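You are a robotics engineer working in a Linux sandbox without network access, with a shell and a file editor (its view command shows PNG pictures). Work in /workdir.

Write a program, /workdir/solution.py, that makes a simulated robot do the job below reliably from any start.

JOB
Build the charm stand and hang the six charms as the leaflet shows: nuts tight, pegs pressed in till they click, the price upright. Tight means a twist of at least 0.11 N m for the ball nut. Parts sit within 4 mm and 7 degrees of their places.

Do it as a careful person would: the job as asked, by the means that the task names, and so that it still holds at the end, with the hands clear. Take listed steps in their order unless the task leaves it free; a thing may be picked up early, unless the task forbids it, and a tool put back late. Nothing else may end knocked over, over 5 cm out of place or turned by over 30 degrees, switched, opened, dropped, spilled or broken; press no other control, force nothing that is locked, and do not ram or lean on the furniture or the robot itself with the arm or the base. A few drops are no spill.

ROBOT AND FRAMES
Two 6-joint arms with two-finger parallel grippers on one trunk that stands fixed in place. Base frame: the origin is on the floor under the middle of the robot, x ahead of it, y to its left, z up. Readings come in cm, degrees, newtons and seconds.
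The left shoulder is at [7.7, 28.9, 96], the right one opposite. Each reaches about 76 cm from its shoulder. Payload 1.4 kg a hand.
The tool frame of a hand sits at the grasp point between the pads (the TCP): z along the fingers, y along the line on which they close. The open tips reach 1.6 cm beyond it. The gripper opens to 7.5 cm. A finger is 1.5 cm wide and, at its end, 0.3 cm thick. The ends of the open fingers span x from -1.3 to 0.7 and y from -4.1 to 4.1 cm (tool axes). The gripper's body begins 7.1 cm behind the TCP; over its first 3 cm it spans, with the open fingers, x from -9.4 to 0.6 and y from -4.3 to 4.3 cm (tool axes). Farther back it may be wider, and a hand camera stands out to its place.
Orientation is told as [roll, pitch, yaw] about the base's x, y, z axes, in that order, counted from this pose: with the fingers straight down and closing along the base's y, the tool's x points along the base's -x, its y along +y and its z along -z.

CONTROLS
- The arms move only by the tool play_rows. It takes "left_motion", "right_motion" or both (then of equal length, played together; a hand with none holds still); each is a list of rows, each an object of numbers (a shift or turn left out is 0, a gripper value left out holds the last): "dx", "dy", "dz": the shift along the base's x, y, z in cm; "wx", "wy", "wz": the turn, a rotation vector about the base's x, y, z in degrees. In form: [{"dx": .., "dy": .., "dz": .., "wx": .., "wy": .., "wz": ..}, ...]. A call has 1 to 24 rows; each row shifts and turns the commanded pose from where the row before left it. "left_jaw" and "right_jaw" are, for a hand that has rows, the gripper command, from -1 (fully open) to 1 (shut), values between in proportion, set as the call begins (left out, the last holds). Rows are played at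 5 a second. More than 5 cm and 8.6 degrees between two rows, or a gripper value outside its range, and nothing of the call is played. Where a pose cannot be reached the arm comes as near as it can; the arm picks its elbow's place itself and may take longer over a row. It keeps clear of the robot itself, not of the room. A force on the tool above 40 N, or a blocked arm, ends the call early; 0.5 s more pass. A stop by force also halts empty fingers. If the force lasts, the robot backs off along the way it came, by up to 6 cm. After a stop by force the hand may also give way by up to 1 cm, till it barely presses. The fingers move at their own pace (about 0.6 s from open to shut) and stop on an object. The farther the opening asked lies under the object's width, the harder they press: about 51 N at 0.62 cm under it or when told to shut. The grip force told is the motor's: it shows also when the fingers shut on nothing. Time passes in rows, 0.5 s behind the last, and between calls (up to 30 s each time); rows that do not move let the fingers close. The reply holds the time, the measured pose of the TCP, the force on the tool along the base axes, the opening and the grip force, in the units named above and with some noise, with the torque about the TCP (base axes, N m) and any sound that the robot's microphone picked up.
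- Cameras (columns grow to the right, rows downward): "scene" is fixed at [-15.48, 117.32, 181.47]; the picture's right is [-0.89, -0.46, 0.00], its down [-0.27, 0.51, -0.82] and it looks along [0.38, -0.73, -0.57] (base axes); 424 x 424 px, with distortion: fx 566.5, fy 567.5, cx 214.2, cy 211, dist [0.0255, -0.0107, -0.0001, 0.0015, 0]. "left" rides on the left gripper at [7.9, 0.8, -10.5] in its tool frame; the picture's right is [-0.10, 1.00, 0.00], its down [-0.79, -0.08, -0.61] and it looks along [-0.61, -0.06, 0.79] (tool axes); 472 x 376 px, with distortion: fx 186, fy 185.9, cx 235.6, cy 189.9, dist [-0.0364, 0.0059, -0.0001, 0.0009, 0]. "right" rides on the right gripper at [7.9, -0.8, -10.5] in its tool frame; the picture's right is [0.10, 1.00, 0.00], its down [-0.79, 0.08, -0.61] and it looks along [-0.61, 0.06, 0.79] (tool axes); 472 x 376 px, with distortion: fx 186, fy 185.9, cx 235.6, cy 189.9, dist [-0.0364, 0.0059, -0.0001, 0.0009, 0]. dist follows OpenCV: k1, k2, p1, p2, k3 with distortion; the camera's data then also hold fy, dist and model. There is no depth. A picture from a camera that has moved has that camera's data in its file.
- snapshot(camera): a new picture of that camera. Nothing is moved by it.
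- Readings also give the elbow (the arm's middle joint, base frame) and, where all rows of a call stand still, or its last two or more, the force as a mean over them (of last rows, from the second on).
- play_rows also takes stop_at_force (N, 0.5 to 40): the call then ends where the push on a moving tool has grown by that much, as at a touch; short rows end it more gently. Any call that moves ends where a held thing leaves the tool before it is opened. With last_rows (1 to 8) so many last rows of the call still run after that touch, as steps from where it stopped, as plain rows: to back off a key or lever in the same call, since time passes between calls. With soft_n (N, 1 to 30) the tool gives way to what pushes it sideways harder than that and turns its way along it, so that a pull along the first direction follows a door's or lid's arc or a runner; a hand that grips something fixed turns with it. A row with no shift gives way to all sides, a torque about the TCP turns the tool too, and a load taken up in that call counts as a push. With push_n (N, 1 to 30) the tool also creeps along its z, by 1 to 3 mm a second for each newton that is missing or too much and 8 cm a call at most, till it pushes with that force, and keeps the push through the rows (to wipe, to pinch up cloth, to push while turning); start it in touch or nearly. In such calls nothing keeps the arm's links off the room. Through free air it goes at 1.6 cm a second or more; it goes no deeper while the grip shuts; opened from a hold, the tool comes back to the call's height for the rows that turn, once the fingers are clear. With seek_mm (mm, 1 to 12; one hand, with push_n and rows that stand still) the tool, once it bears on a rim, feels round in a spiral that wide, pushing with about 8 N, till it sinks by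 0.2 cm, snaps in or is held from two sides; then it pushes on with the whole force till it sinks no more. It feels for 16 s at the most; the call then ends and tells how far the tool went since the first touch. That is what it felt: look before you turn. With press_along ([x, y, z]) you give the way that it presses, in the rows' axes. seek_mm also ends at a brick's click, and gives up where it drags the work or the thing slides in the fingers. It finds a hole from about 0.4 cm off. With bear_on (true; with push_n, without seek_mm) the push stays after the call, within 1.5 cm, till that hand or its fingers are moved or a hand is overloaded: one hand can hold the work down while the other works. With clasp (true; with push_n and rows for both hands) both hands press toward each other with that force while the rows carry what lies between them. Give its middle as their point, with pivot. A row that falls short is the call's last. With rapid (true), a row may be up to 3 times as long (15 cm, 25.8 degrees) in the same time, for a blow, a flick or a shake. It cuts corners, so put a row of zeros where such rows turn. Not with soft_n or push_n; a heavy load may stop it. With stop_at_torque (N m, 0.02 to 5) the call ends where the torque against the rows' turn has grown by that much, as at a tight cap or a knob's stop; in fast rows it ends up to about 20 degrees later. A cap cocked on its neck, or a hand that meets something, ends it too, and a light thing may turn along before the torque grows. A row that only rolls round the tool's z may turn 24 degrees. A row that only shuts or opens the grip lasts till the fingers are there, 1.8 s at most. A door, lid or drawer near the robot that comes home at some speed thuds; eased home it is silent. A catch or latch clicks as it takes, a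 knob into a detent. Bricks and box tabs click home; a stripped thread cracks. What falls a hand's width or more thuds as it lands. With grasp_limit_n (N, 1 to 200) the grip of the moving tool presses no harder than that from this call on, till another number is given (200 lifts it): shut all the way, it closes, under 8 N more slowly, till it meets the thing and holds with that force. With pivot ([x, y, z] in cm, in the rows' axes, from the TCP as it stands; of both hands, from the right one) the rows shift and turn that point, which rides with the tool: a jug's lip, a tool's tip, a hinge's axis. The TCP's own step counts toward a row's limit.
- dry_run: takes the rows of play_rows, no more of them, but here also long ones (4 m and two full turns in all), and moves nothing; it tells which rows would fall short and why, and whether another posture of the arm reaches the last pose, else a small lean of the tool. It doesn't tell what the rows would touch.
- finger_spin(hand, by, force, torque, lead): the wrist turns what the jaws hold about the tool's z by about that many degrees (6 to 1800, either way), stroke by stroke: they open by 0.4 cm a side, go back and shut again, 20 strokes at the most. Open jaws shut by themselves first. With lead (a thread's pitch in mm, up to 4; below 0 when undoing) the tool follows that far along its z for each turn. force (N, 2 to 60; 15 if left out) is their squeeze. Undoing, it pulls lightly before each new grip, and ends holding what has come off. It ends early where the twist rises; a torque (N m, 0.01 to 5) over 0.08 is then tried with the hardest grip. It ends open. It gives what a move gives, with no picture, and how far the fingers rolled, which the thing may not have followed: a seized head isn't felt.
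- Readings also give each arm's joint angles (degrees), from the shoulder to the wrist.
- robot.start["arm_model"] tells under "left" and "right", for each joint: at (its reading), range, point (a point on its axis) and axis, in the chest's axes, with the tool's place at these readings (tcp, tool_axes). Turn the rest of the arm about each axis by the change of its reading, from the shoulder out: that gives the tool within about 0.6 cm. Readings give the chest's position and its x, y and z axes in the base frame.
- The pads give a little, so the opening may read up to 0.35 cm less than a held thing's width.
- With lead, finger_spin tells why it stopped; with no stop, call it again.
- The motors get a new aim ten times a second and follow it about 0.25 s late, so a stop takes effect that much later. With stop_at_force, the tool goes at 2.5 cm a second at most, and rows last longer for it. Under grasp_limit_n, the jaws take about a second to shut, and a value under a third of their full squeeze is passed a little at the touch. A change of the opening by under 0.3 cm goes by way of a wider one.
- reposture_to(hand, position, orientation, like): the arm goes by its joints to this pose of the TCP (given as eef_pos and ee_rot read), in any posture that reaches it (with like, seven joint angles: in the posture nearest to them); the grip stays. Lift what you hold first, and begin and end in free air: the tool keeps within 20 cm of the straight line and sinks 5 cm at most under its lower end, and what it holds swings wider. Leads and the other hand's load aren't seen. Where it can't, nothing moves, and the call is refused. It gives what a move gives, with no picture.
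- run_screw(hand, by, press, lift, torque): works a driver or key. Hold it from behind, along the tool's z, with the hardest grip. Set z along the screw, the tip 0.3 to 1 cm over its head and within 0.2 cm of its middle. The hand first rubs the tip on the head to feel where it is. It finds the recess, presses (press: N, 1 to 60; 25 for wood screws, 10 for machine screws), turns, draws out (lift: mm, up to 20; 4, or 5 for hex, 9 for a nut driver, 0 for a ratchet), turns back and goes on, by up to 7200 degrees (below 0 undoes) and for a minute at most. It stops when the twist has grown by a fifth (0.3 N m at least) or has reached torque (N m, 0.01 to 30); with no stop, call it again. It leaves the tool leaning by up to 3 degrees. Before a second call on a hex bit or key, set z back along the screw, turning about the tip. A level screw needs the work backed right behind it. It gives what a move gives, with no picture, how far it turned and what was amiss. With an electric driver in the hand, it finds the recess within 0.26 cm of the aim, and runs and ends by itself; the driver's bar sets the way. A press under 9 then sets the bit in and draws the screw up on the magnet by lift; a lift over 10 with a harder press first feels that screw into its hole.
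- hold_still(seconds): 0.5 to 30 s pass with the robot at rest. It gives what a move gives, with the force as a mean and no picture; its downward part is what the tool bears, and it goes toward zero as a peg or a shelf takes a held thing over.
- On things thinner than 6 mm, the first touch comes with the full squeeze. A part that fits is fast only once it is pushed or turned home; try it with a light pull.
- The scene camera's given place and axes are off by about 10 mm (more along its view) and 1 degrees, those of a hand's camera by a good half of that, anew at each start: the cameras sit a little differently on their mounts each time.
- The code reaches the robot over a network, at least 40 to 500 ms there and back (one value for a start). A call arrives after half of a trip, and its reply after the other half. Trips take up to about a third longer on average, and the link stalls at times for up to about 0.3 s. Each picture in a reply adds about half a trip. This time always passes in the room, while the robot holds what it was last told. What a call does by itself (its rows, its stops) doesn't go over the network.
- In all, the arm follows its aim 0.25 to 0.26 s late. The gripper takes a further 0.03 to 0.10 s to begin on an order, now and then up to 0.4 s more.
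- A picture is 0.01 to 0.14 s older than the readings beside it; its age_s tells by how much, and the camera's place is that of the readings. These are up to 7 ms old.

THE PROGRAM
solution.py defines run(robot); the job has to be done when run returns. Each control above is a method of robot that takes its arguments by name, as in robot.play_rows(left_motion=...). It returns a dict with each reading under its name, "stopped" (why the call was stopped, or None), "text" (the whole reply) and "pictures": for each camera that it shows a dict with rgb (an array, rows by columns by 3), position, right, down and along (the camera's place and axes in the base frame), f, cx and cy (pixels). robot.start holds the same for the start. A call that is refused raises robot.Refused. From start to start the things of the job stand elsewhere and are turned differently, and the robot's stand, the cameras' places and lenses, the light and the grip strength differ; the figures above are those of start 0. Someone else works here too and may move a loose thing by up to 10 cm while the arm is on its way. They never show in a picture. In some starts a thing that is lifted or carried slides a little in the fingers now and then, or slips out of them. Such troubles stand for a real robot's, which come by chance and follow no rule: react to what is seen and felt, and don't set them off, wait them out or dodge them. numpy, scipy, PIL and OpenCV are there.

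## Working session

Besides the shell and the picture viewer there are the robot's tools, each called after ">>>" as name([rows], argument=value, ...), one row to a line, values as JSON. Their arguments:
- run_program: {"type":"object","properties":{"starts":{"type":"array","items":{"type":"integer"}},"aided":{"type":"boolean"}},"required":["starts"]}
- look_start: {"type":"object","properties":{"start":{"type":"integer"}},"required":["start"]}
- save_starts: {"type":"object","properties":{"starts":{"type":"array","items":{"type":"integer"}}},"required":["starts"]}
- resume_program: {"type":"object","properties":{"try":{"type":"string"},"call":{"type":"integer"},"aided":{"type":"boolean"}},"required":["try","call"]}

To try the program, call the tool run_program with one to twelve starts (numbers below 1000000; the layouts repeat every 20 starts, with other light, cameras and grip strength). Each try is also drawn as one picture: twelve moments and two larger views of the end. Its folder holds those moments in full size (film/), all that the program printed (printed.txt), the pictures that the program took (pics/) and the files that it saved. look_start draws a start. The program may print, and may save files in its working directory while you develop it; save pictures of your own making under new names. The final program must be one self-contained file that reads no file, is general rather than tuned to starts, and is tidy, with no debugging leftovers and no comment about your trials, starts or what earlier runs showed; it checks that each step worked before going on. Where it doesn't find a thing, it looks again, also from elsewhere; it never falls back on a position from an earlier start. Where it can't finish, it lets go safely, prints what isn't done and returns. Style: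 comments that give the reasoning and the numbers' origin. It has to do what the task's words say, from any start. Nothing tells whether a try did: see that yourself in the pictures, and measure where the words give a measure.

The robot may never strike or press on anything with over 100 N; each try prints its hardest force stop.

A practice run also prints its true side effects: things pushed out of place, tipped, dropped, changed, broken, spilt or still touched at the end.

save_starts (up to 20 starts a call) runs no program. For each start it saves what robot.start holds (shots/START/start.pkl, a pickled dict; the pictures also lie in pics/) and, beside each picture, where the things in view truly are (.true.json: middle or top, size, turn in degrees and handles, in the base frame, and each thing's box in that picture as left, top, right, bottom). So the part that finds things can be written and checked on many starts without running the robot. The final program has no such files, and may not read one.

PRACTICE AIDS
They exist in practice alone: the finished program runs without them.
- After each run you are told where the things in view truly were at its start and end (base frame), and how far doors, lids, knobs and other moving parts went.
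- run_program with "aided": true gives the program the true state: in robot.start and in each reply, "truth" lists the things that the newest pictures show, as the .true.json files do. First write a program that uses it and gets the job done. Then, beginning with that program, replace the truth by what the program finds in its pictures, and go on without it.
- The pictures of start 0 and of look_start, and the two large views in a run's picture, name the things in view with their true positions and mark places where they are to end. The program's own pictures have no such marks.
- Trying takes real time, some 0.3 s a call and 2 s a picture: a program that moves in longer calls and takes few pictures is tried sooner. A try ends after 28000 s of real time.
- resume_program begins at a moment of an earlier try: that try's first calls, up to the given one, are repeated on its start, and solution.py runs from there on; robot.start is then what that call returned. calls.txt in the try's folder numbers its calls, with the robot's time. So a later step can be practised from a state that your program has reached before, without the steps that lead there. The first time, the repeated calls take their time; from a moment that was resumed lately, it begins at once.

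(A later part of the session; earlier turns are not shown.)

```bash
cd /workdir; cat src/60_grips.py src/65_looking.py
```

```text
# ---------------------------------------------------------------- choosing grips
# The stand is near the end of the arms' reach, so a grip that lifts a part often can't fit
# it. All grips are tried at both ends, and where none does for both, the part changes hands.

Grip = namedtuple("Grip", "pose width cost")               # the tool's pose in the part's frame
Hold = namedtuple("Hold", "cost hand grip turn approach")  # a grip on the part, turned in itself
GAP = 2.0    # the fingers come and go this much wider than the part
APPROACH = 4.0
LIFT = 3.5 * Z  # frees every part from its rack


def grips_at(point, axis, width, cost=0.0, depths=(0.0,)):
    """All grips that close along an axis, with the point that far beyond the middle of the pads."""
    for y, z, depth in itertools.product((axis, -axis), circle(axis, 72 if 0 < abs(axis[2]) < 0.5 else 36)[0], depths):
        R = np.column_stack([np.cross(y, z), y, z])
        yield Grip(pose(point - R @ [-0.35 + 0.45 * depth, 0, depth], R), width, cost + 0.5 * depth)


def spins(axis, count):
    return np.array([pose(R=rot(axis * 360 * i / count)) for i in range(count)])


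# Where each kind of part may be held: point, closing axis, width, cost and depths. From the front the
# header is held by its upper rear and lower front edge, so that the lower finger slopes up over the pegs.
GRIP_PLACES = {
    "post": [((0, 0, z), Y, 1.8, cost, (0.0, 0.8)) for z, cost in ((4, 0), (5.5, 0), (6.6, 0.1), (7.5, 0.2), (11.9, 0.6))],
    "rail": [((0, y, 1.6), X, 1.8, abs(y) / 8, (0.6,)) for y in (0, 3.5, -3.5)]
    + [((0, y, 1.2), Z, RAIL_HEIGHT, abs(y) / 4) for y in (0, 2, -2)],
    "nut": [((0, 0, 1.3), Y, 2.6, 0, (1.1,)), ((0, 0, 1.55), rot(15 * X) @ Y, 2.6, 2, (1.1,))],
    "price": [((0, 0, 3.6), Y, 6.0, 0.5, (0.3,)), ((0, 0, 3.8), X, 0.5, 0, (0.6,))]
    + [((0, y, 3.4), X, 0.5, 0.5, (0.6,)) for y in (2, -2)],
    "header": [((0, y, 3.3), X, 1.0, abs(y) / 5, (0.4,)) for y in (0, 4.6, -4.6)]
    + [((0, y, HEADER_HEIGHT / 2), rot(20 * Y) @ Z, 4.57, abs(y) / 5, (0.7,)) for y in (0, 1.5, -1.5)],
    "peg": [((-4.3, 0, 0), Y, 1.4, 0, (1.15,))],
    "charm": [((0, 0, 0), Y, 2 * RING, 0, (0.6,)), ((0, 0, -3.5), X, 0.8, 1, (0.6,))],
}
# The turns that leave a part looking the same.
SYMMETRY = {"post": spins(Z, 4), "rail": spins(Z, 1), "nut": spins(Z, 24), "price": spins(Z, 1),
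            "header": spins(Z, 1), "peg": spins(X, 24), "charm": spins(Z, 2)}


def strain(spare):
    """The cost of a posture that is that near to the end of a joint's range."""
    return np.maximum(1 - spare / 25, 0) ** 2 * 3


def cheapest(starts, ends):
    """The best pair of holds with the same hand and grip, or None."""
    pairs = [(a, b) for a in starts for b in ends if a.hand == b.hand and a.grip is b.grip]
    return min(pairs, key=lambda pair: pair[0].cost + pair[1].cost, default=None)


def grips_of(holds):
    return list({id(hold.grip): hold.grip for hold in holds}.values())


class Grips(Routes):
    """Finds the grips that reach, and the chain of them from where a part is to where it goes."""

    def __init__(self, robot):
        super().__init__(robot)
        self.known_grips = {}
        self.whim = 0.0                # after a failure, chance has this much say in the choice of a hold
        self.spots = np.zeros((0, 3))  # places on the table that are known to be free

    def grips(self, name):
        """The grips in which nothing but the pads touches the part."""
        shape = self[name].shape
        if shape not in self.known_grips:
            part = Obstacles([(shape, np.eye(4))])
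            self.known_grips[shape] = [
                grip for place in GRIP_PLACES[kind_of(name)] for grip in grips_at(*place)
                if part.room(self.gripper("left", grip.pose, grip.width + 0.5)) > 0.12
                and part.room(self.gripper("left", grip.pose, 0)[:1]) > 0.7]
        return self.known_grips[shape]

    def holds(self, name, place, out, grips=None, hands=HANDS, dislike=None, slack=GAP):
        """The ways to hold a part at a place and all along the shift out, the cheapest first.

        There has to be room for the fingers to open by slack."""
        grips = grips or self.grips(name)
        turns = SYMMETRY[kind_of(name)]
        others = self.obstacles(HANDS, [self[name]])
        part = Obstacles([(self[name].shape, place)])
        poses = (place @ turns)[None] @ np.array([grip.pose for grip in grips])[:, None]
        corners = np.vstack([apply(T, shape.corners) for shape, T in self.gripper("left", np.eye(4), 3)])
        above = (poses[..., 2, :3] @ corners.T).min(-1) + poses[..., 2, 3] > TABLE
        found = []
        for hand in hands:
            q = self.aim_at(hand, poses)
            spare = np.minimum(leeway(q), leeway(self.aim_at(hand, pose(out) @ poses)))
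            costs = strain(spare) + strain((q[..., 2] - JOINT_MIN[2]) / 2) + (dislike(hand, poses) if dislike else 0)
            costs[(spare < 5) | ~above] = np.inf
            for grip, row, cost in zip(grips, poses, costs):
                for i in np.argsort(cost)[:min(np.isfinite(cost).sum(), 10)]:
                    room, approach = self.way_in(hand, row[i], grip.width, slack, out, others, part)
                    if room > 0.2:
                        total = cost[i] + grip.cost + 4 * (1 - room) ** 2 + self.whim * self.random.random()
                        found.append(Hold(total, hand, grip, turns[i], approach))
                        break
        return sorted(found, key=lambda hold: hold.cost)

    def starts(self, name):
        return self.holds(name, self[name].pose, LIFT)

    def way_in(self, hand, T, width, slack, out, others, part):
        """The room that the open hand has at T, and the best shift by which to come and go."""
        opening = min(width + slack, OPEN)
        room = others.room(self.arm(hand, self.aim_at(hand, T), opening))
        if room > 0.2:
            room = min(room, others.room(self.gripper(hand, shifted(T, out), width)), others.room(self.gripper(hand, T, width)) + 0.1)
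        if room > 0.2:
            for approach in (-T[:3, 2], unit(unit(out) - T[:3, 2]), unit(out)):
                approach = APPROACH * unit(approach - (approach @ T[:3, 1]) * T[:3, 1])
                steps = [self.gripper(hand, shifted(T, share * approach), opening) for share in (0.4, 1)]
                if norm(approach) > 1 and leeway(self.aim_at(hand, shifted(T, approach))) > 3 and all(
                        others.room(step) > room - 0.1 and part.room(step) > 0.2 * slack for step in steps):
                    return room, approach
        return 0, None

    def meeting(self, name, giver, given, taken, margin):
        """Where in the air the other hand can take the part over with the grip taken, or None."""
        taker = OTHER[giver]

        def there_and_back(hand, grip):
            return [self.gripper(hand, grip.pose @ pose(-back * Z), min(grip.width + GAP, OPEN)) for back in (0, 1.5, APPROACH)]

        for hand, still, other in ((giver, given, taken), (taker, taken, given)):
            holding = Obstacles(self.gripper(hand, still.pose, still.width))
            part = Obstacles([(self[name].shape, np.eye(4))])
            if any(holding.room(step) < margin or part.room(step) < 0.4 for step in there_and_back(OTHER[hand], other)):
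                return None
        places = np.tile(np.eye(4), (2500, 1, 1))
        places[:, :3, :3] = Rotation.random(len(places), random_state=self.random).as_matrix()
        places[:, :3, 3] = self.random.uniform([34, -12, 86], [52, 12, 108], (len(places), 3))
        places = places @ pose(-given.pose[:3, 3])
        postures = [self.aim_at(hand, places @ grip.pose @ pose(-back * Z))
                    for back in (0, APPROACH) for hand, grip in ((giver, given), (taker, taken))]
        spare = np.min([leeway(q) for q in postures], 0)
        others = self.obstacles(HANDS, [self[name]])
        for i in np.argsort(-spare)[:min((spare > 8).sum(), 12)]:
            arms = self.arm(giver, postures[0][i], given.width), self.arm(taker, postures[1][i], OPEN)
            if others.room([*arms[0], *arms[1], (self[name].shape, places[i])], 3) > 2.5 and all(
                    Obstacles(a[:2]).room(b, 3) > 2.5 for a, b in (arms, arms[::-1])):
                return places[i]
        return None

    def passes(self, name, starts, ends, most=3000, margin=0.8):
        """The cheapest start, and a grip and place at which the other hand takes over for one of the ends."""
        pairs = sorted(((a, b) for a in starts for b in ends if a.hand != b.hand), key=lambda p: p[0].cost + p[1].cost)
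        turns = SYMMETRY[kind_of(name)]
        for start, end in pairs[:most]:
            for turn in turns[::math.ceil(len(turns) / 4)]:
                taken = end.grip._replace(pose=turn @ end.grip.pose)
                place = self.meeting(name, start.hand, start.grip, taken, margin)
                if place is not None:
                    return start, taken, place
        return None

    def resting_places(self, name):
        """Where a nut or a peg can be left for a moment: on what, and its pose there."""
        if kind_of(name) == "nut":
            return [(None, pose(spot)) for spot in self.spots[self.clearance(self.spots + Z, [self[name]]) > 4]]
        rack = self["peg rack"]
        taken = [peg.local[1, 3] for peg in self.family(rack)[1:]]
        return [(rack, pose(p)) for p in RACKS["peg rack"].values() if all(abs(p[1] - y) > 1 for y in taken)]

    def relay(self, name, starts, ends):
        """A start, and a hold and a place at which it can be set down and taken up again for one of the ends."""
        best = np.inf, None
        for base, local in self.resting_places(name):
            place = base.pose @ local if base else local
            pairs = [cheapest(holds, self.holds(name, place, LIFT, grips_of(holds))) if holds else None for holds in (starts, ends)]
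            if all(pairs):
                cost = sum(hold.cost for pair in pairs for hold in pair)
                best = min(best, (cost, (*pairs[0], (base, local))), key=lambda pair: pair[0])
        return best[1]

    def chain_of(self, name, starts, ends):
        """The hold to begin with, and the first change of grip after it with its place, if one is needed."""
        direct = cheapest(starts, ends)
        if direct:
            return direct[0], None, None
        # Nuts and pegs are too small for four fingers.
        found = (self.relay if kind_of(name) in ("nut", "peg") else self.passes)(name, starts, ends)
        if found:
            return found
        # There and back again, by way of any grip from which an end can be taken.
        for i in self.random.permutation(len(self.grips(name)))[:120]:
            for hand in {OTHER[end.hand] for end in ends[:6]}:
                middle = [Hold(0, hand, self.grips(name)[i], None, None)]
                found = self.passes(name, starts, middle, 4)
                if found and self.passes(name, middle, ends, 4):
                    return found
        found = self.passes(name, starts, ends, margin=0.35)
        if not found:
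            raise Failed("no way to hold it")
        return found
# ---------------------------------------------------------------- looking round

# Where the hands look from, as TCP, heading and lean: first from over the table's near
# edge, then to the sides and down behind the racks.
VIEWS = [("left", (30, 22, 104), -10, 25), ("right", (30, -22, 104), 5, 25),
         ("right", (32, -33, 104), -25, 18), ("left", (37, 30, 102), 5, 14),
         ("right", (36, -14, 100), 5, 16), ("left", (52, 24, 103), -5, 30), ("left", (36, 8, 102), -35, 16),
         ("right", (48, -28, 102), 0, 25), ("left", (60, 30, 100), -15, 35)]


class Looking(Grips):
    """Finds the kit and keeps up with it."""

    def __init__(self, robot):
        super().__init__(robot)
        self.seated = set()

    def accord(self, thing):
        """How well the last picture bore out a thing and what it carries; 1 if it showed too little.

        Long edges still agree when a thing has slid along them, so the worse direction counts."""
        family = self.family(thing)
        tally = sum(part.tally for part in family)
        return min((hits / seen for seen, hits in tally.T if seen >= 6 * len(family) ** 0.5), default=1.0)

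    def hits(self, things):
        return sum(thing.tally[1].sum() for thing in things)

    def strayed(self, pic, thing):
        """The new pose of a loose thing that the picture shows elsewhere, or None."""
        family, (x, y) = self.family(thing), thing.pose[:2, 3]
        nut = kind_of(thing.name) == "nut"
        places = table_grid(0.6 if nut else 1.0, (x - 12, x + 12), (y - 12, y + 12))
        places = places[self.clearance(places + Z, [thing]) > 1.0]
        headings = [0] if nut else heading(thing.pose) + np.arange(-18, 19, 6)
        T, rating = self.search(pic, [thing] + [part for part in family if part is not thing], places, headings)
        log("   strayed?", thing.name, self.accord(thing), rating, T is not None and gap(T, thing.pose))  #D
        if rating > (0.65 if nut else 0.45) and gap(T, thing.pose)[0] > 0.7:
            return flat(*T[:2, 3], heading(T))
        return None

    def follow(self, pic, wary=False):
        """Corrects the estimate by a picture. Where that fits badly, bolder explanations are tried."""
        things, before = list(self.things.values()), self.state()

        def try_out(change, about):
            nonlocal before
            after, hits = self.state(), self.hits(about)
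            self.restore(before)
            change()
            changed = self.state()
            self.fit(pic, things)
            if self.hits(about) > 1.1 * hits + 6:
                log("   BETTER", about[0].name if about is not things else "refit", hits, self.hits(about), about[0].pose[:2, 3])  #D
                before = changed
            else:
                self.restore(after)

        self.fit(pic, things)
        if self.hits(things) < 0.5 * sum(thing.seen for thing in things):
            try_out(lambda: self.doubt(self.tools[pic.hand], 5 * SLACK), things)
        for thing in [t for t in things if t.parent is None and self.accord(t) < (0.7 if wary else 0.4)]:
            T = self.strayed(pic, thing)
            if T is not None:
                try_out(lambda: self.put(thing.name, None, T, ON_TABLE), self.family(thing))

    def look(self, hand, wanted=(), wary=False):
        """Takes a picture, searches it for the wanted things and corrects the estimate by it."""
        pic = self.picture(hand)
        if hand not in self.seated and self.width[hand] > 7 and self.seat(pic):
            self.seated.add(hand)
        loose = [self[name] for name in LOOSE if name in self.things]
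        if loose and self.uncertainty(loose[0], self.eyes[hand])[3:].max() > 2:
            self.aim(pic, list(self.things.values()))
        for name in wanted:
            self.discover(pic, name)
        # Pictures from nearly the same place share their errors, so some doubt has to come back.
        for thing in self.things.values():
            self.cov[thing.rows, thing.rows] += self.surprise(thing) * 0.03 ** 2
        dump(self, pic)  #D
        self.follow(pic, wary)
        show(self, pic)  #D
        return pic

    def glance(self, *hands):
        """Looks with these hands, or both; each thing's tally is then that of all the pictures."""
        tallies = []
        for hand in hands or HANDS:
            self.look(hand)
            tallies.append([thing.tally for thing in self.things.values()])
        for thing, tally in zip(self.things.values(), np.sum(tallies, 0)):
            thing.tally = tally

    def doubt_after(self, hand, T, thing, other, points):
        """How unsure the thing's points would be against other after a look with the tool at T."""
        joints, pic = self.joints[hand], self.pictures[hand]
        things = [t for t in self.things.values() if t.under(self.root(thing)) or t.under(self.root(other))]
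        joints.read(self.aim_at(hand, T))
        marks = self.marks(pic, things)
        cov = self.cov.copy()
        cov[self.tools[hand].rows, self.tools[hand].rows] += np.diag(SLACK ** 2)
        if len(marks):
            _, _, depth, _, J = self.linearise(pic, things, marks)
            owner = marks[:, 12].astype(int)
            weight = 1 / ((0.3 ** 2 + (0.02 * pic.f[0] / depth) ** 2) * (1 + np.bincount(owner)[owner] / 30))
            cov = np.linalg.solve(np.eye(len(cov)) + cov @ (J.T * weight) @ J, cov)
        joints.read(self.q[hand])
        J = np.vstack([(carry(pose(-np.asarray(point))) @ self.relative(other, thing))[:3] for point in points])
        return math.sqrt(np.trace(J @ cov @ J.T) / len(points))

    def watch(self, hand, thing, other, points):
        """Takes a hand to where its camera tells most about the thing's points against other."""
        spots = apply(thing.pose, points)
        poses = []
        for yaw, lean, distance, aside, below in self.random.uniform([-80, 0, 14, -0.7, 0.1], [80, 75, 45, 0.7, 0.7], (1500, 5)):
            # The gripper fills the other half of the picture.
            eye = tool((0, 0, 0), yaw, lean) @ self.mounts[hand]
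            eye[:3, 3] = spots.mean(0) - distance * eye[:3, :3] @ unit([aside, -below, 1])
            poses.append(eye @ inv(self.mounts[hand]))
        poses = np.array(poses)
        postures = self.aim_at(hand, poses)
        obstacles = self.obstacles([hand])
        free = (T for T, q in zip(poses, postures) if leeway(q) > 6 and obstacles.room(self.arm(hand, q, OPEN), 4) > 3.5)
        ranked = sorted(itertools.islice(free, 40), key=lambda T: self.doubt_after(hand, T, thing, other, points))
        for T in ranked[:3]:
            try:
                return self.travel(hand, T, OPEN)
            except NoWay:
                pass

    def room(self):
        """The room's frame, which the racks are roughly square to."""
        headings = [heading(self[name].pose) for name in LOOSE[1:5] if name in self.things]
        return flat(0, 0, 45 * round(np.median(headings or 0) / 45), 0)

    def views(self):
        """Takes the hands to one view after another, the second time round a little elsewhere; yields the hand."""
        for scatter, (hand, place, yaw, lean) in itertools.product((0, 1), VIEWS):
            shift, turn = self.random.uniform(-1, 1, (2, 3)) * scatter * [[7, 7, 3], [20, 8, 0]]
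            with contextlib.suppress(NoWay):
                self.travel(hand, tool(place + shift, yaw + heading(self.room()) + turn[0], lean + turn[1]))
                yield hand

    def survey(self):
        """Looks from one place after another until each loose thing has been found and seen again."""
        proof = dict.fromkeys(LOOSE, 0)
        self.glide({hand: [self.aim_at(hand, tool(*view))] for hand, *view in VIEWS[:2]})
        for i, hand in enumerate(self.views()):
            pic = self.look(hand, [name for name in LOOSE if name not in self.things], wary=True)
            for name in [name for name in LOOSE if name in self.things and self[name].seen > 8]:
                accord = min(self.accord(self[name]), self[name].agreement)
                proof[name] = proof[name] + 1 if accord > 0.45 else min(proof[name] - 1, 1) if accord < 0.25 else proof[name]
                if proof[name] < 1 and accord < 0.25:
                    self.forget(name)
                    proof[name] = 0
            if "charm rack" in self.things:
                self.sort_charms(pic)
            log("survey", i, proof)  #D
            if i > 2 and min(proof.values()) > 1:
                break
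        missing = [name for name in LOOSE if name not in self.things]
        if missing:
            raise Failed("not found: " + ", ".join(missing))
        self.take_stock()

    def take_stock(self):
        """Enters what isn't kit: the room, and the leaflet behind the plinth."""
        room, rack = self.room(), self["charm rack"]
        self.furnish(room, min(WALL, apply(inv(room) @ rack.pose, rack.shape.corners)[:, 1].min() - 4))
        plinth = self["plinth"].pose
        if plinth[:3, 0] @ plinth[:3, 3] < 0:
            plinth = plinth @ pose(R=rot(180 * Z))
        # The leaflet leans back from 6 cm or more behind the plinth's middle, and behind any nut that lies there.
        nuts = apply(inv(plinth), [self[name].pose[:3, 3] for name in LOOSE[5:]])
        behind = max([6.5] + [x + 5 for x, y, _ in nuts if abs(y) < 21])
        self.fixed.append((bare_box((0, -17, 0), (3, 17, 25)), plinth @ pose(behind * X, rot(15 * Y))))
        self.spots = apply(self["rail"].pose, np.outer(np.arange(-14, 15, 4), Y))
```

```bash
cd /workdir; cat src/70_handling.py src/80_nuts.py
```

```text
# ---------------------------------------------------------------- taking and passing parts

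# The posts are a loose fit. Each is apt to lean sideways, lean back and rise by about this much.
WOBBLE = np.array([[0, 0, 0, 1.2, 0, 0], [0, 0, 0, 0, 2.0, 0], [0, 0, 0.15, 0, 0, 0]])
SEATED = np.array([0.03, 0.03, 0.05, 0.4, 0.4, 0.7])  # how exactly a part lies in its seat
AT_REST = {"post": np.array([0.035, 0.035, 0.03, 0.12, 0.12, 2.5]), "rail": np.array([0.05, 0.05, 0.03, 0.08, 0.4, 0.2])}


class Handling(Looking):
    """Picks parts up and passes them from hand to hand."""

    def __init__(self, robot):
        super().__init__(robot)
        self.homes = {}  # the parts that are on the stand, and the poses that they should have there
        self.held = {}   # each hand's width round its part
        self.origins = {}  # on what each part was, and where, before it was picked up

    def holder(self, name):
        return next((hand for hand in HANDS if self[name].parent is self.tools[hand]), None)

    def grip_on(self, name):
        return Grip(inv(self[name].local), self.width[self.holder(name)], 0)

    def jostle(self, thing, by):
        """Allows for a thing's having been pushed by about that much, with all that it stands on."""
        root = self.root(thing)
        if root.name in LOOSE:
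            self.doubt(root, ON_TABLE * by)
        if thing.name in self.homes and thing.name != "price":
            self.sway(self.frame() if "rail" in self.homes else [thing], min(by / 0.45, 0.9))

    def frame(self):
        return [self[name] for name in self.homes if kind_of(name) in AT_REST]

    def sway(self, parts, share):
        """Renews that share of the doubt about how the posts stand. Each takes its end of the rail along."""
        for part in parts:
            self.fade(part, self.homes[part.name], math.sqrt(1 - share ** 2))
            self.doubt(part, AT_REST[kind_of(part.name)] * share)
        for post in [part for part in parts if part.name != "rail"]:
            for wobble in WOBBLE * share:
                mode = np.zeros(len(self.cov))
                mode[post.rows] = wobble
                if "rail" in self.homes:
                    top = (carry(pose(-POST * Z)) @ wobble)[:3]
                    turn = np.degrees(np.cross(np.sign(post.local[1, 3]) * Y, top)) / (2 * POST_Y)
                    mode[self["rail"].rows] = [*top / 2, *turn + wobble[4] / 2 * Y]
                self.cov += np.outer(mode, mode)

    def rest(self):
        """Left alone, the posts stand upright on their shoulders."""
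        for part in self.frame():
            self.put(part.name, part.parent, self.homes[part.name], AT_REST[kind_of(part.name)])

    def settle(self, hand, T, within, tries=3, point=(0, 0, 0)):
        """Goes to T, and again while the tool's point comes to rest too far off."""
        for _ in range(tries):
            self.move(hand, T)
            if norm(apply(self.tools[hand].pose, point) - apply(T, point)) < within:
                return

    def clasp(self, name, hand, grip):
        """Shuts the fingers on a part, which then rides on this hand."""
        self.jaws(hand, 0, grasp_limit_n=200)
        log("  clasp", name, hand, self.width[hand], "of", grip.width)  #D
        # Round a peg they read 0.15 cm less than its head; more means that their tips have the rack's ribs.
        most = grip.width + (-0.03 if kind_of(name) == "peg" else 0.4)
        if kind_of(name) == "peg" and self.width[hand] > most:
            self.jaws(hand, grip.width + GAP)
            self.withdraw(hand, -0.35 * self[name].pose[:3, 0])
            self.jaws(hand, 0)
        self.jostle(self[name], 0.2)
        if not max(grip.width - 0.4, 0.12) < self.width[hand] < most:
            raise Failed("the fingers missed it")
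        self.held[hand] = self.width[hand]
        # The pads have squared the part and brought it to their middle.
        G = inv(self[name].pose) @ self.tools[hand].pose
        axis = grip.pose[:3, 1]
        G = turned(G, np.degrees(np.cross(G[:3, 1], axis)), G[:3, 3])
        G = shifted(G, axis * (axis @ (grip.pose[:3, 3] - G[:3, 3])))
        self.put(name, self.tools[hand], inv(G), np.zeros(6))
        self.loosen(name, 1)

    def feel(self, name):
        """Makes sure that a part is still between the fingers."""
        hand = self.holder(name)
        if self.width[hand] < max(self.held[hand] - 0.45, 0.08):
            self.forget(name)
            raise Failed("it has slipped out")

    def loosen(self, name, by):
        """Allows for a held part's having slid or swivelled between the pads."""
        thing = self[name]
        A = carry(inv(thing.local)) * IN_FINGERS * by
        self.cov[thing.rows, thing.rows] += A @ A.T

    def reach_in(self, name, hand, grip, approach):
        """Brings the open hand round a part, by way of a look from the shift approach."""
        def target():
            return self[name].pose @ grip.pose

        def check():
            before = target()
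            self.look(hand)
            log("  CHECK", name, self[name].seen, self[name].agreement)  #D
            if gap(before, target())[0] > 1.5:
                raise Failed("it has been moved")

        self.travel(hand, shifted(target(), approach), grip.width + GAP)
        check()
        self.exits[hand] = approach
        self.move(hand, shifted(target(), 0.5 * approach))
        check()
        self.settle(hand, target(), 0.25)
        log("  at grip", (inv(target()) @ self.tools[hand].pose)[:3, 3], rotvec(inv(target()) @ self.tools[hand].pose))  #D

    def pick(self, name, hold):
        hand, grip = hold.hand, hold.grip._replace(pose=hold.turn @ hold.grip.pose)
        rack, local = self[name].parent, self[name].local
        self.origins[name] = rack, local
        self.reach_in(name, hand, grip, hold.approach)
        self.clasp(name, hand, grip)
        low = self[name].pose
        self.exits[hand] = LIFT
        self.withdraw(hand, LIFT)
        self.look(hand)
        rise = self[name].pose[2, 3] - low[2, 3]
        log("  PICKED", name, self[name].seen, self[name].agreement, rise)  #D
        if rack and self.width[hand] < 0.08:
            self.put(name, rack, local, 3 * IN_RACK)
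            raise Failed("it has slipped out")
        self.feel(name)
        if rise < 1.8 and rack:
            # It has slid far down the fingers and is still in its slot, so it is put back.
            self.withdraw(hand, -rise * Z, 0.4)
            self.jaws(hand, grip.width + GAP)
            self.put(name, rack, local, 3 * IN_RACK)
            raise Failed("it has slid in the fingers")
        if rise < 2.6:
            self.withdraw(hand, LIFT - rise * Z)

    def grab(self, name, hold, force):
        """Takes hold of a part that stays where it is."""
        self.reach_in(name, hold.hand, hold.grip._replace(pose=hold.turn @ hold.grip.pose), hold.approach)
        self.jaws(hold.hand, 0, grasp_limit_n=force)
        self.jostle(self[name], 0.3)
        if abs(self.width[hold.hand] - hold.grip.width) > 0.5:
            raise Failed("the fingers missed it")

    def leave(self, hand, approach, slack=GAP):
        """Opens the fingers and draws them away from the stand."""
        self.ease(hand)
        self.jaws(hand, self.width[hand] + slack, grasp_limit_n=200)
        self.exits[hand] = approach
        self.withdraw(hand, approach)
        del self.exits[hand]
        self.busy.discard(hand)
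        self.jostle(self["plinth"], 0.3)
        self.rest()

    def hand_over(self, name, grip, place):
        giver = self.holder(name)
        taker = OTHER[giver]
        self.travel(giver, place @ inv(self[name].local))
        self.feel(name)
        self.look(giver)
        self.reach_in(name, taker, grip, -APPROACH * (place @ grip.pose)[:3, 2])
        self.clasp(name, taker, grip)
        self.jaws(giver, self.width[giver] + GAP)
        self.exits[giver] = -APPROACH * self.tools[giver].pose[:3, 2]
        self.withdraw(giver, self.exits[giver])
        self.exits.clear()
        self.look(taker)
        self.park(giver)

    def set_down(self, name, hold, base, local):
        hand = hold.hand

        def above(height):
            return shifted((base.pose @ local if base else local) @ hold.turn, height * Z) @ inv(self[name].local)

        self.travel(hand, above(2.0))
        self.feel(name)
        for height in (0.9, 0.3):
            self.look(hand)
            self.settle(hand, above(height), 0.12)
        self.move(hand, above(-0.2), pace=0.4, free=False)
        self.ease(hand)
        self.jaws(hand, self.width[hand] + GAP)
        self.put(name, base, local if base else flat(*self[name].pose[:2, 3], 0), [0.3, 0.3, 0, 0, 0, 0])
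        self.withdraw(hand, hold.approach)
        self.look(hand)
        self.park(hand)

    def lay_down(self, hand):
        """Lets go of the hand's load where it lies lowest on a free part of the table."""
        obstacles, back = self.obstacles([hand]), inv(self.tools[hand].pose)
        load = [(thing.shape, back @ thing.pose) for thing in self.load(hand)]
        options = []
        for spot, *angles in itertools.product(self.spots[::2], range(-90, 91, 30), range(0, 91, 15), range(-90, 91, 30)):
            T = tool(spot, *angles)
            part = [(shape, T @ local) for shape, local in load]
            heights = [apply(B, shape.corners)[:, 2] for shape, B in part + self.gripper(hand, T, self.width[hand] + GAP)]
            rise = TABLE + 0.4 - np.concatenate(heights).min()
            options.append((heights[0].mean() + rise, shifted(T, rise * Z)))
        for _, T in sorted(options, key=lambda option: option[0]):
            q = self.aim_at(hand, T)
            if leeway(q) > 8 and obstacles.room(self.arm(hand, q, OPEN)[:3] + [(shape, T @ local) for shape, local in load]) > 0.3:
                self.travel(hand, shifted(T, LIFT))
                self.withdraw(hand, -LIFT, 0.6)
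                self.jaws(hand, self.width[hand] + GAP)
                self.forget(self.load(hand)[0].name)
                return self.withdraw(hand, 2 * LIFT)
        raise Failed("no room to lay it down")
# ---------------------------------------------------------------- the nuts
# The studs are too far off for the fingers to point down at them, so finger_spin is of no use.
# The hand lies nearly level instead and swings round the stud like a spanner.

NUT_MIDDLE, NUT_WIDTH = 1.1 * Z, 2.6
TIGHT = 0.16  # N m, safely over the 0.11 that is asked for


class Nuts(Fitting):
    """Starts the nuts on their studs and screws them down."""

    def catch_thread(self, name, seat, error):
        """Dips the nut onto the stud. If the thread has caught, the post follows a light pull."""
        self.bear_down(name, seat, error)
        low, before = self.review(name, seat), self[name].pose[2, 3]
        self.dip(name, seat, -0.7)
        self.jostle(self["rail"], 0.4)
        self.glance()
        rise = self[name].pose[2, 3] - before
        log("  pulled", low.ravel(), self.offsets(name, seat).ravel(), rise, truth("post"))  #D
        return (self.offsets(name, seat) - low)[:, 2] < rise / 2, low

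    def start_nut(self, name, seat):
        hold = self.fetch(name, seat, lift=THREAD)
        self.hover(name, seat)
        self.enter(name, seat, self.catch_thread)
        self.dip(name, seat, 0.8)
        self.let_go(name, seat, hold, short=THREAD)

    def spanner(self, name, yaw):
        return tool(apply(self[name].pose, NUT_MIDDLE), yaw, 83) @ pose((-0.05, 0, -0.3))

    def sweep(self, name):
        """The hand and the two headings of the widest swing round a nut, up to 90 degrees."""
        others, best = self.obstacles(HANDS), (0, None, [])
        for hand in HANDS:
            run = []
            for yaw in range(-150, 131, 5):
                q = self.aim_at(hand, self.spanner(name, yaw))
                run = run + [yaw] if leeway(q) > 12 and others.room(self.arm(hand, q, OPEN)[:3], 2) > 1.5 else []
                best = max(best, (len(run), hand, run), key=lambda found: found[0])
        count, hand, run = best
        if count < 5:
            raise Failed("out of reach")
        spare = max(run[-1] - run[0] - 90, 0) / 2
        return hand, run[-1] - spare, run[0] + spare

    def swing(self, hand, name, yaws, heights):
        """Commands that take the hand round the nut through these headings, at these heights over its grip."""
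        poses = [shifted(self.spanner(name, yaw), height * Z) for yaw, height in np.broadcast(yaws, heights)]
        return self.lead(hand, self.straight(hand, poses), 4.4)[0]

    def steady(self, hand, name):
        """The stand would turn with a tight nut, so this hand holds the other post if it can reach that."""
        post = max(POSTS, key=lambda post: gap(self[post].pose, self[name].pose)[0])
        for hold in self.holds(post, self[post].pose, 0 * Z, hands=[hand])[:1]:
            self.grab(post, hold, 12)
            self.busy.add(hand)
            return hold
        self.park(hand)
        return None

    def tighten(self, name):
        """Turns the nut clockwise until it is down and the twist has stopped the hand twice."""
        hand, first, last = self.sweep(name)
        nut, home = self[name], self.homes[name]
        steadying = self.steady(OTHER[hand], name)
        self.travel(hand, shifted(self.spanner(name, first), 2.5 * Z), NUT_WIDTH + GAP)
        self.exits[hand] = 2.5 * Z
        stops, misses, idle, sure = 0, 0, 0, False
        for stroke in range(45):
            if not sure or stroke % 3 == 0:
                self.look(hand)
            if gap(self.tools[hand].pose, self.spanner(name, first))[0] > 0.25:
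                self.settle(hand, self.spanner(name, first), 0.25, 2)
            # So light a grip slips before the thread can strip, but only well over the twist that is needed.
            self.jaws(hand, 0, grasp_limit_n=16 + 2 * min(idle, 3))
            turn, stopped, height = 0.0, False, nut.local[2, 3] - home[2, 3]
            if abs(self.width[hand] - NUT_WIDTH) < 0.35:
                before = self.tools[hand].pose
                stopped = self.play({hand: self.swing(hand, name, np.linspace(first, last, 10)[1:], 0)}, 1, stop_at_torque=TIGHT)
                turn = -rotvec(self.tools[hand].pose @ inv(before))[2]
            else:
                misses += 1
            log("STROKE", name, stroke, turn, stopped, self.width[hand], height, [(t[2], t[3]) for t in truth("nut")], truth("plinth"))  #D
            nut.local = shifted(home, max(height - PITCH * turn / 360, 0) * Z)
            stops += stopped and height < 0.15
            idle += height < 0.02 and turn > 0
            sure = turn > 0 and height > 0.08 and NUT_WIDTH - self.width[hand] < 0.25
            if stops > 1 or idle > 5 or misses > 5:
                break
            # The fingers open while the hand rests for three rows, and then go back over the rail.
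            back = self.swing(hand, name, np.linspace(first - turn, first, 9)[[0, *range(9), 8]], [0.3, *[1.0] * 9, 0])
            self.play({hand: [self.q[hand] + self.lag[hand].mean(0)] * 3 + back}, 2, {hand: NUT_WIDTH + GAP})
            self.jostle(nut, 0.15 if sure else 0.3)
            self.doubt(nut, [0, 0, 0.015, 0, 0, 0])
        self.leave(hand, 2.5 * Z)
        if steadying:
            self.leave(steadying.hand, steadying.approach)
        self.look(hand)
        if stops < 2 and idle < 6:
            raise Failed("it doesn't get tight")
        self.put(name, self["rail"], home, SEATED * [1, 1, 1, 0, 0, 0])
```

```bash
cd /workdir; cat src/75_fitting.py src/85_pegs.py
```

```text
# ---------------------------------------------------------------- putting parts in

# Where a part goes: on which thing, its pose there, the way out and how deep it goes in.
# Each of its leading points, the tips, has a mouth: a point on some thing.
# Let go there, it settles by so much.
Seat = namedtuple("Seat", "base local out depth tips mouths settles", defaults=[0.0])
HOVER = 0.5
PITCH, THREAD = 0.1, 0.62  # the studs' M6 thread, and how far a nut goes on it
DROP = RING - 0.24 - 0.4  # a ring of 0.24 cm wire sinks by this much onto a peg of 0.4 cm radius
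HANG = 1.8   # how far from the rail the leaflet shows the charms
CATCH = 0.08  # about how far off its middle a chamfered hole still takes a part


class Fitting(Handling):
    """Brings a part to its seat and feels it in."""

    def goal(self, seat):
        return self[seat.base].pose @ seat.local

    def outward(self, seat):
        return self[seat.base].pose[:3, :3] @ seat.out

    def offsets(self, name, seat):
        """From each mouth to its tip."""
        return apply(self[name].pose, seat.tips) - [apply(self[thing].pose, point) for thing, point in seat.mouths]

    def heights(self, name, seat):
        return self.offsets(name, seat) @ self.outward(seat)

    def tool_for(self, name, seat, height, aside=0):
        """The tool's pose that has the tips that far before their mouths."""
        goal = self.goal(seat)
        mouths = [apply(self[thing].pose, point) for thing, point in seat.mouths]
        shift = np.mean(mouths - apply(goal, seat.tips), axis=0) + height * self.outward(seat) + aside
        return shifted(goal, shift) @ inv(self[name].local)

    def end_holds(self, name, seat, lift=0.0, **limits):
        """The holds in which the part can be brought to within lift of its seat."""
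        out = self.outward(seat)
        return self.holds(name, shifted(self.goal(seat), lift * out), (seat.depth + 1.5 - lift) * out, **limits)

    def fetch(self, name, seat, **limits):
        """Gets the part into a hand that can fit it, and returns that hold."""
        ends = self.end_holds(name, seat, **limits)
        for _ in range(6):
            hand = self.holder(name)
            if hand:
                grip = self.grip_on(name)
                fitting = self.end_holds(name, seat, **{**limits, "grips": [grip], "hands": [hand]})
                if fitting:
                    self.relabel(name, inv(fitting[0].turn))
                    return fitting[0]
                starts = [Hold(0, hand, grip, np.eye(4), None)]
            else:
                starts = self.starts(name)
            start, change, place = self.chain_of(name, starts, ends)
            log("PLAN", name, start.hand, start.grip.pose[:3, 3], start.grip.pose[:3, 2], type(change).__name__)  #D
            if not hand:
                self.pick(name, start)
            elif isinstance(change, Hold):
                self.set_down(name, change, *place)
            else:
                self.hand_over(name, change, place)
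        raise Failed("no grip for its place")

    def relabel(self, name, turn):
        """Counts a symmetric part as turned in itself."""
        thing, A = self[name], carry(inv(turn))
        thing.local = thing.local @ turn
        self.cov[thing.rows] = A @ self.cov[thing.rows]
        self.cov[:, thing.rows] = self.cov[:, thing.rows] @ A.T

    def tip_motions(self, name, seat):
        """How each tip moves with each joint."""
        hand = self.holder(name)
        _, points, axes = self.joints[hand].links(self.q[hand])
        return [np.radians(np.cross(axes, tip - points)).T for tip in apply(self[name].pose, seat.tips)]

    def landing(self, name, seat, error):
        """Where the tips will meet their mouths, and how that changes with each joint.

        From above they come by the shoulder alone, which is the smoothest joint."""
        out, motions, places = self.outward(seat), [], []
        for J, offset in zip(self.tip_motions(name, seat), self.offsets(name, seat) - error):
            way = J[:, 1] if out[2] > 0.7 else out
            project = np.eye(3) - np.outer(way, out) / (way @ out)
            motions.append(project @ J)
            places.append(project @ offset)
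        return np.vstack(motions), np.array(places)

    def line_up(self, name, seat, height, error, within=0.06):
        """Inches the tips in line with their mouths, and that far before them."""
        hand, out = self.holder(name), self.outward(seat)
        # The height matters less. A degree of tilt matters as much as 0.3 mm, and more on a long part.
        weight = max(0.03, 0.006 * self[name].shape.solids[0][2])
        for attempt in range(10):
            J, places = self.landing(name, seat, error)
            high = (self.offsets(name, seat) - error) @ out - height
            log("    line", places.ravel(), high)  #D
            J = np.vstack([J, 0.3 * out @ self.tip_motions(name, seat), weight * jacobian(hand, self.q[hand])[3:]])
            tilt = weight * rotvec(self[name].pose @ inv(self.goal(seat)))
            step = surest_step(J, np.hstack([places.ravel(), 0.3 * high, tilt]), self.q[hand])
            lined = np.linalg.norm(places, axis=1).max() < within * (1 + attempt / 6)
            if not step.any() or lined and -0.25 < high.mean() < (0.5 if out[2] > 0.7 else 0.2) and norm(tilt) < 0.15:
                return
            self.inch(hand, step)

    def dip(self, name, seat, by):
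        """Lowers the part by the shoulder, with the other joints braced against the touch."""
        hand, J = self.holder(name), np.mean(self.tip_motions(name, seat), axis=0)
        self.inch(hand, np.eye(6)[1] * by / -J[2, 1], -0.5 * np.tanh(J[2] / 0.1))

    def bear_down(self, name, seat, error):
        """Lowers the tips to 0.6 cm past their mouths, or till they bear on the rims with a newton, and rubs them there."""
        for _ in range(3):
            self.dip(name, seat, (self.offsets(name, seat) - error)[:, 2].max() + 0.6)
            if (self.offsets(name, seat) - error)[:, 2].max() < 0.15:
                break
        self.wiggle(self.holder(name))

    def guesses(self, name, seat, count=500):
        """Errors that the estimate of the tips may have, most of all along the sight of the hand that holds them."""
        thing, eye = self[name], self.eyes[self.holder(name)]
        J = np.vstack([thing.pose[:3, :3] @ (carry(pose(-np.asarray(tip))) @ self.relative(self[base], thing))[:3]
                       for tip, (base, _) in zip(seat.tips, seat.mouths)])
        errors = self.random.multivariate_normal(np.zeros(len(J)), 0.5 * J @ self.cov @ J.T, count).reshape(count, -1, 3)
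        sight = unit(apply(thing.pose, seat.tips).mean(0) - eye.pose[:3, 3])
        return errors + self.random.normal(size=(count, 1, 1)) * 0.14 * sight + self.random.normal(size=(count, 1, 3)) * 0.05

    def bring(self, name, seat, height):
        """Carries the part to that far before its opening."""
        hand, before = self.holder(name), self.goal(seat)
        self.travel(hand, self.tool_for(name, seat, height))
        self.feel(name)
        self.look(hand)
        self.exits[hand] = (seat.depth + 1) * self.outward(seat)
        if gap(before, self.goal(seat))[0] > 1.5:
            raise Failed("the stand has been moved")

    def hover(self, name, seat):
        """Brings the part to its opening, and the other hand's camera to where it sees that best."""
        other = OTHER[self.holder(name)]
        self.bring(name, seat, 1.8)
        self.watch(other, self[name], self[seat.base], seat.tips)
        self.look(other)

    def review(self, name, seat, by=0.1):
        """Looks with both cameras at a part that may have pushed the stand by that much, and returns its offsets."""
        self.feel(name)
        self.jostle(self[seat.mouths[0][0]], by)
        self.loosen(name, 0.25)
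        self.glance()
        return self.offsets(name, seat)

    def peck(self, name, seat, error):
        """Lowers the tips past their mouths. Returns which went in; unless all did, it rises again."""
        self.bear_down(name, seat, error)
        offsets = self.review(name, seat)
        # A part that sticks in the mouth looks much like one on the rim, so that gets a second nudge.
        if -0.42 < (offsets - error)[:, 2].max() < -0.15:
            self.dip(name, seat, 0.5)
            self.wiggle(self.holder(name))
            offsets = self.review(name, seat)
        sunk = ((offsets - error)[:, 2] < -0.36) & (np.linalg.norm(offsets[:, :2], axis=1) < 0.9)
        if not sunk.all():
            self.dip(name, seat, -HOVER - 0.2)
            self.rest()
        return sunk, offsets

    def enter(self, name, seat, probe):
        """Probes with the part until it goes into its opening, and returns how far aside it then seems to be.

        Each miss rules out the errors with which it would have gone in, and tells the rim's height."""
        hand, out = self.holder(name), self.outward(seat)
        rubbed = unit(self.tip_motions(name, seat)[0][:, 0]) * (out[2] > 0.7)

        def chance(misses):
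            """That a tip goes in when it lands so far off; along the rubbing it may be farther."""
            misses = misses - 0.6 * (misses @ rubbed)[..., None] * rubbed
            return np.exp(-0.5 * (np.linalg.norm(np.cross(misses, out), axis=-1) / CATCH) ** 2)

        self.move(hand, self.tool_for(name, seat, HOVER + 0.2))
        self.glance()
        errors = self.guesses(name, seat)
        odds, near = np.ones(len(errors)), chance(errors[:, None] - errors).min(-1)
        for attempt in range(9):
            best = near[(near @ odds).argmax()] * odds
            error = np.tensordot(best / best.sum(), errors, 1)
            self.line_up(name, seat, HOVER, error)
            log("  lined", self.offsets(name, seat).ravel(), self.uncertainty(self[name], self[seat.base], seat.tips[0])[:3], "elbow", self.q[hand][2])  #D
            landing = self.landing(name, seat, error)[1] + error
            sunk, offsets = probe(name, seat, error)
            log("PECK", name, attempt, sunk, error.ravel(), offsets.ravel(), truth(name.split()[0])[:2])  #D
            if sunk.all():
                return offsets.mean(0) - (offsets.mean(0) @ out) * out
            caught = chance(landing - errors)
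            odds *= np.where(sunk, caught + 0.05, 1 - 0.8 * caught).prod(1)
            odds *= np.exp(-0.5 * (((offsets - errors) @ out)[:, ~sunk].min(1) / (0.06 * (1 + attempt))) ** 2) + 0.01
        raise Failed("it doesn't go in")

    def let_go(self, name, seat, hold, slack=GAP, short=0.0):
        """Leaves the part that far short of its seat, draws the hand away and sees whether the part has stayed."""
        self.homes[name] = seat.local
        self.put(name, self[seat.base], shifted(seat.local, short * seat.out), SEATED)
        self.leave(hold.hand, hold.approach, slack)
        self.doubt(self[name], np.r_[np.abs(seat.out) * 0.3, 0, 0, 0])
        self.glance()
        log("PLACED", name, self[name].seen, self[name].agreement, (inv(seat.local) @ self[name].local)[:3, 3], rotvec(inv(seat.local) @ self[name].local), truth(name.split()[0])[:2], truth("plinth"))  #D
        self.rest()
        if self[name].seen > 15 and self[name].agreement < 0.2 and kind_of(name) != "peg":
            del self.homes[name]
            self.forget(name)
            raise Failed("it hasn't stayed")

    def shows(self, name, base, local):
        """Whether a close look finds a part at that pose; if so, it is entered there."""
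        thing = self.put(name, base, local, [0.3, 0.3, 0.1, 1, 1, 1] if base else 0.5 * ON_TABLE)
        for hand in sorted(HANDS, key=lambda hand: norm(thing.pose[:3, 3] - arm_base(hand))):
            self.watch(hand, thing, self.root(thing), [0 * X])
            self.look(hand)
            log("  SHOWS", name, base and base.name, thing.seen, thing.agreement)  #D
            if thing.seen > 15:
                break
        if thing.seen > 8 and thing.agreement > 0.35:
            return True
        self.forget(name)
        return False

    def find(self, name, seat):
        """Looks for a part that has got away: in its seat, and where it came from."""
        if seat and self.shows(name, self[seat.base], shifted(seat.local, seat.settles * Z)):
            self.homes[name] = shifted(seat.local, min(seat.settles, 0) * Z)
        elif not self.shows(name, *self.origins[name]):
            raise Failed(f"the {name} is lost")

    def sink(self, name, seat, hold, aside):
        """Lowers a part that has entered, with a light push at the end. Its weight does the last millimetres."""
        self.move(hold.hand, self.tool_for(name, seat, -seat.depth, aside), pace=0.5, free=False)
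        for _ in range(2):
            self.push({hold.hand: (-3 * self.outward(seat), apply(self[name].pose, seat.tips).mean(0))})
            heights = self.review(name, seat, 0.15)[:, 2]
            log("  sunk", heights + seat.depth)  #D
            if heights.max() < 0.45 - seat.depth:
                return self.let_go(name, seat, hold)
            self.wiggle(hold.hand)
        raise Failed("it sticks")

    def tilted(self, seat, hand, angle):
        """The seats of a part's two tips when it is tilted by an angle, so that the one far from the hand leads."""
        order = (0, 1) if hand == "right" else (1, 0)
        tilt = turned(seat.local, (order[0] - order[1]) * angle * X, seat.local[:3, 3])
        return [seat._replace(local=tilt, tips=[seat.tips[k]], mouths=[seat.mouths[k]]) for k in order]

    def install(self, name, seat):
        hold = self.fetch(name, seat)
        self.hover(name, seat)
        self.sink(name, seat, hold, self.enter(name, seat, self.peck))

    def bridge(self, name, seat):
        """Both studs are seldom met at once, so the rail is tilted and goes on one after the other."""
        hold = self.fetch(name, seat)
        ends = self.tilted(seat, hold.hand, 2.8)  # by 1.4 cm over its length
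        self.hover(name, ends[0])
        self.enter(name, ends[0], self.peck)
        # The first post now leans wherever the rail goes.
        post = ends[0].mouths[0][0]
        home = self.homes.pop(post)
        try:
            self.doubt(self[post], 1.5 * WOBBLE.sum(0))
            self.watch(OTHER[hold.hand], self[name], self[seat.base], ends[1].tips)
            aside = self.enter(name, ends[1], self.peck)
        finally:
            self.homes[post] = home
        self.rest()
        self.sink(name, seat, hold, aside)

    def slot_in(self, name, seat):
        """The slot is only 1 mm longer than the board, so one corner goes in first, and then against the slot's end."""
        hold = self.fetch(name, seat)
        corner = self.tilted(seat, hold.hand, 6)[0]
        (base, end), = corner.mouths
        inward = -np.sign(end[1]) * Y
        corner = corner._replace(mouths=[(base, end + 0.6 * inward)])
        self.hover(name, corner)
        aside = self.enter(name, corner, self.peck)
        inward = self[base].pose[:3, :3] @ inward
        aside = aside - (aside @ inward + 0.25) * inward
        self.move(hold.hand, self.tool_for(name, corner, -0.8, aside - 0.6 * inward), pace=0.3, free=False)
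        self.sink(name, seat, hold, aside)


def post_seat(side):
    hole = (POST_X, side * POST_Y, PLINTH_TOP)
    return Seat("plinth", pose(hole), Z, TENON, [-TENON * Z], [("plinth", hole)])


def rail_seat(left, right):
    return Seat("plinth", pose((POST_X, 0, PLINTH_TOP + POST)), Z, STUD, [POST_Y * Y, -POST_Y * Y],
                [(post, (POST + STUD) * Z) for post in (left, right)])


def nut_seat(side):
    stud = (0, side * POST_Y, STUD)
    return Seat("rail", pose((0, side * POST_Y, RAIL_HEIGHT)), Z, STUD - RAIL_HEIGHT, [0 * Z], [("rail", stud)], THREAD)


def price_seat():
    return Seat("plinth", pose((SLOT_X, 0, PLINTH_TOP - SLOT_DEPTH)), Z, SLOT_DEPTH, [3 * Y, -3 * Y],
                [("plinth", (SLOT_X, y, PLINTH_TOP)) for y in (3, -3)])


def peg_seat(i):
    hole = (-0.9, peg_y(i), PEG_Z)
    return Seat("rail", pose(hole), -X, PIN, [PIN * X], [("rail", hole)])


def charm_seat(i):
    """The ring round the middle of its peg; its mouth is the peg's head."""
    return Seat("rail", pose((-0.9 - HANG, peg_y(i), PEG_Z)), -X, -PEG_END - HANG, [0 * X],
                [("rail", (-0.9 + PEG_END, peg_y(i), PEG_Z))], -DROP)


def header_seat():
    return Seat("rail", pose(RAIL_HEIGHT * Z), Z, DOWEL, [(0, y, -DOWEL) for y in (DOWEL_Y, -DOWEL_Y)],
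                [("rail", (0, y, RAIL_HEIGHT)) for y in (DOWEL_Y, -DOWEL_Y)])
# ---------------------------------------------------------------- the pegs
# A peg clicks at 10 to 15 N, but the stand slides at 1.3 N. So the other hand lays its shut
# fingers over the rail's rear edge and presses back and down by as much as the peg is pushed.

PUSHES = (7, 14, 18, 23, 28)


def tilting(tilt):
    """A peg is held with the fingers as nearly along it as can be, and the hand tilted so far to its own side."""
    return lambda hand, poses: 3 * (1 - poses[..., 0, 2]) + 2 * np.abs(poses[..., 2, 1] + tilt * SIDE[hand])


class Pegs(Nuts):
    """Presses the pegs in."""

    def hook(self, name, seat, hand, T):
        """The cost, pose and point of touch of the hand that backs the rail, while hand has the peg home at T."""
        other, rail = OTHER[hand], self["rail"]
        presser = []
        for shift in (0 * X, (PIN + 1.5) * self.outward(seat)):
            presser += self.arm(hand, self.aim_at(hand, shifted(T, shift)), 3.4) + [(self[name].shape, shifted(self.goal(seat), shift))]
        presser, beam = Obstacles(presser), Obstacles([(rail.shape, rail.pose)])
        things = Obstacles(self.fixed + [(t.shape, t.pose) for t in self.things.values() if t not in (rail, self[name])])
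        found = []
        for aside, yaw, lean, roll in itertools.product(range(-1, 7), range(20, 71, 10), range(40, 71, 5), (-30, 0, 30)):
            edge = np.array([0.9, seat.local[1, 3] + SIDE[other] * aside, RAIL_HEIGHT])
            G = tool(edge, -SIDE[other] * yaw, lean, SIDE[other] * roll) @ pose((-0.7, 0, 0.3))
            spare = leeway(self.aim_at(other, rail.pose @ G))
            if spare > 6:
                # A touch beside the peg turns the stand, and fingers that cross the edge steeply hold best.
                slope = math.degrees(math.atan2(-G[2, 2], G[0, 2]))
                found.append((0.7 * abs(aside) + 0.1 * abs(slope - 55) + 0.01 * abs(roll) + strain(spare), G, edge))
        for cost, G, edge in sorted(found, key=lambda f: f[0]):
            bodies = self.arm(other, self.aim_at(other, rail.pose @ G), 0)
            if presser.room(bodies, 2) > 1.3 and things.room(bodies) > 0.6 and beam.room(bodies[:3]) > 0.9:
                return cost, G, edge
        return np.inf, None, None

    def pressing(self, name, seat, hand, grips):
        """The cost, and the hand's tilt, of pressing a peg into a hole in one of these grips while the other hand backs the rail."""
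        for tilt in (0.8, 1.0, 0.4, 0.0):
            for end in self.end_holds(name, seat, hands=[hand], grips=grips, dislike=tilting(tilt))[:1]:
                cost = end.cost + self.hook(name, seat, hand, self.goal(seat) @ end.turn @ end.grip.pose)[0]
                if np.isfinite(cost):
                    return cost + abs(tilt - 0.8), tilt
        return 99.0, 0.0

    def next_hole(self):
        """The seat, peg, hand and tilt to go on with. A hand reaches only some pegs and holes, so all are shared out at once."""
        spare = [name for name in RACKS["peg rack"] if name not in self.homes]
        done = [T[1, 3] for name, T in self.homes.items() if kind_of(name) == "peg"]
        seats = [peg_seat(i) for i in range(6) if peg_y(i) not in done]
        picks = [[Hold(0, self.holder(name), self.grip_on(name), None, None)] if self.holder(name) else self.starts(name) for name in spare]
        grips = grips_of(sum(picks, []))
        fits = np.array([[self.pressing(spare[0], seat, hand, grips) for hand in HANDS] for seat in seats])
        # A peg that the hand can't reach has to be brought nearer by the other one.
        takes = np.array([[min([hold.cost for hold in holds if hold.hand == hand], default=9) for hand in HANDS] for holds in picks])
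        costs = fits[:, None, :, 0] + takes
        pairs = list(zip(*linear_sum_assignment(costs.min(2))))
        log("  peg plans", fits[..., 0].T.round(1).tolist(), takes.T.round(1).tolist())  #D
        # The outer holes come first, while the hands have most room.
        i, j = next((pair for pair in pairs if self.holder(spare[pair[1]])), max(pairs[0], pairs[-1], key=lambda pair: costs[pair].min()))
        k = costs[i, j].argmin()
        if costs[i, j, k] > 99:
            raise NoWay("out of reach")
        return seats[i], spare[j], HANDS[k], fits[i, k, 1]

    def press_peg(self, count):
        """Sees to it that so many pegs are in."""
        if sum(kind_of(name) == "peg" for name in self.homes) >= count:
            return
        seat, name, hand, tilt = self.next_hole()
        hold = self.fetch(name, seat, hands=[hand], dislike=tilting(tilt))
        hand, other, rail = hold.hand, OTHER[hold.hand], self["rail"]
        _, G, edge = self.hook(name, seat, hand, self.tool_for(name, seat, -PIN))
        if G is None:
            raise Failed("no room to back the rail")

        def probe(name, seat, error):
            for height in (0.1, -0.35):
                self.line_up(name, seat, height, error, 0.08)
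            log("  touched", self.offsets(name, seat).ravel())  #D
            postures = dict(self.q)
            for force in PUSHES:
                out = self.outward(seat)
                self.push({hand: (-force * out, apply(self[name].pose, PIN * X)),
                           other: (force * (out - Z), apply(rail.pose, edge))}, postures)
                if "snap" in self.sounds:
                    log("  snapped", force)  #D
                    self.ease(hand, other)
                    return np.array([True]), self.offsets(name, seat)
                # At half the force that makes it click, the pin should be a third of the way in.
                if force in PUSHES[::2]:
                    offsets = self.review(name, seat, 0.25)
                    log("  pressed", force, offsets.ravel())  #D
                    if (offsets[0] - error[0]) @ out > -0.1 - force / 50 or norm(np.cross(offsets[0], out)) > 0.5:
                        break
            self.ease(hand, other)
            self.withdraw(hand, (0.9 - offsets[0] @ out) * out, 0.5)
            self.review(name, seat, 0.3)
            if gap(self.tools[other].pose, rail.pose @ G)[0] > 0.5:
                self.withdraw(other, 1.2 * Z)
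                self.settle(other, rail.pose @ G, 0.2, 2)
                self.review(name, seat, 0.2)
            return np.array([False]), offsets

        self.bring(name, seat, 2.0)
        self.travel(other, shifted(rail.pose @ G, 2.2 * Z), 0.01)
        self.look(other)
        self.exits[other] = 3 * Z
        self.settle(other, rail.pose @ G, 0.2, 2)
        self.jostle(rail, 0.3)
        self.sounds = ""
        self.enter(name, seat, probe)
        self.let_go(name, seat, hold)
        self.put(name, rail, seat.local, SEATED * 0.5)
        self.withdraw(other, self.exits.pop(other))
        self.jostle(self["plinth"], 0.2)
```

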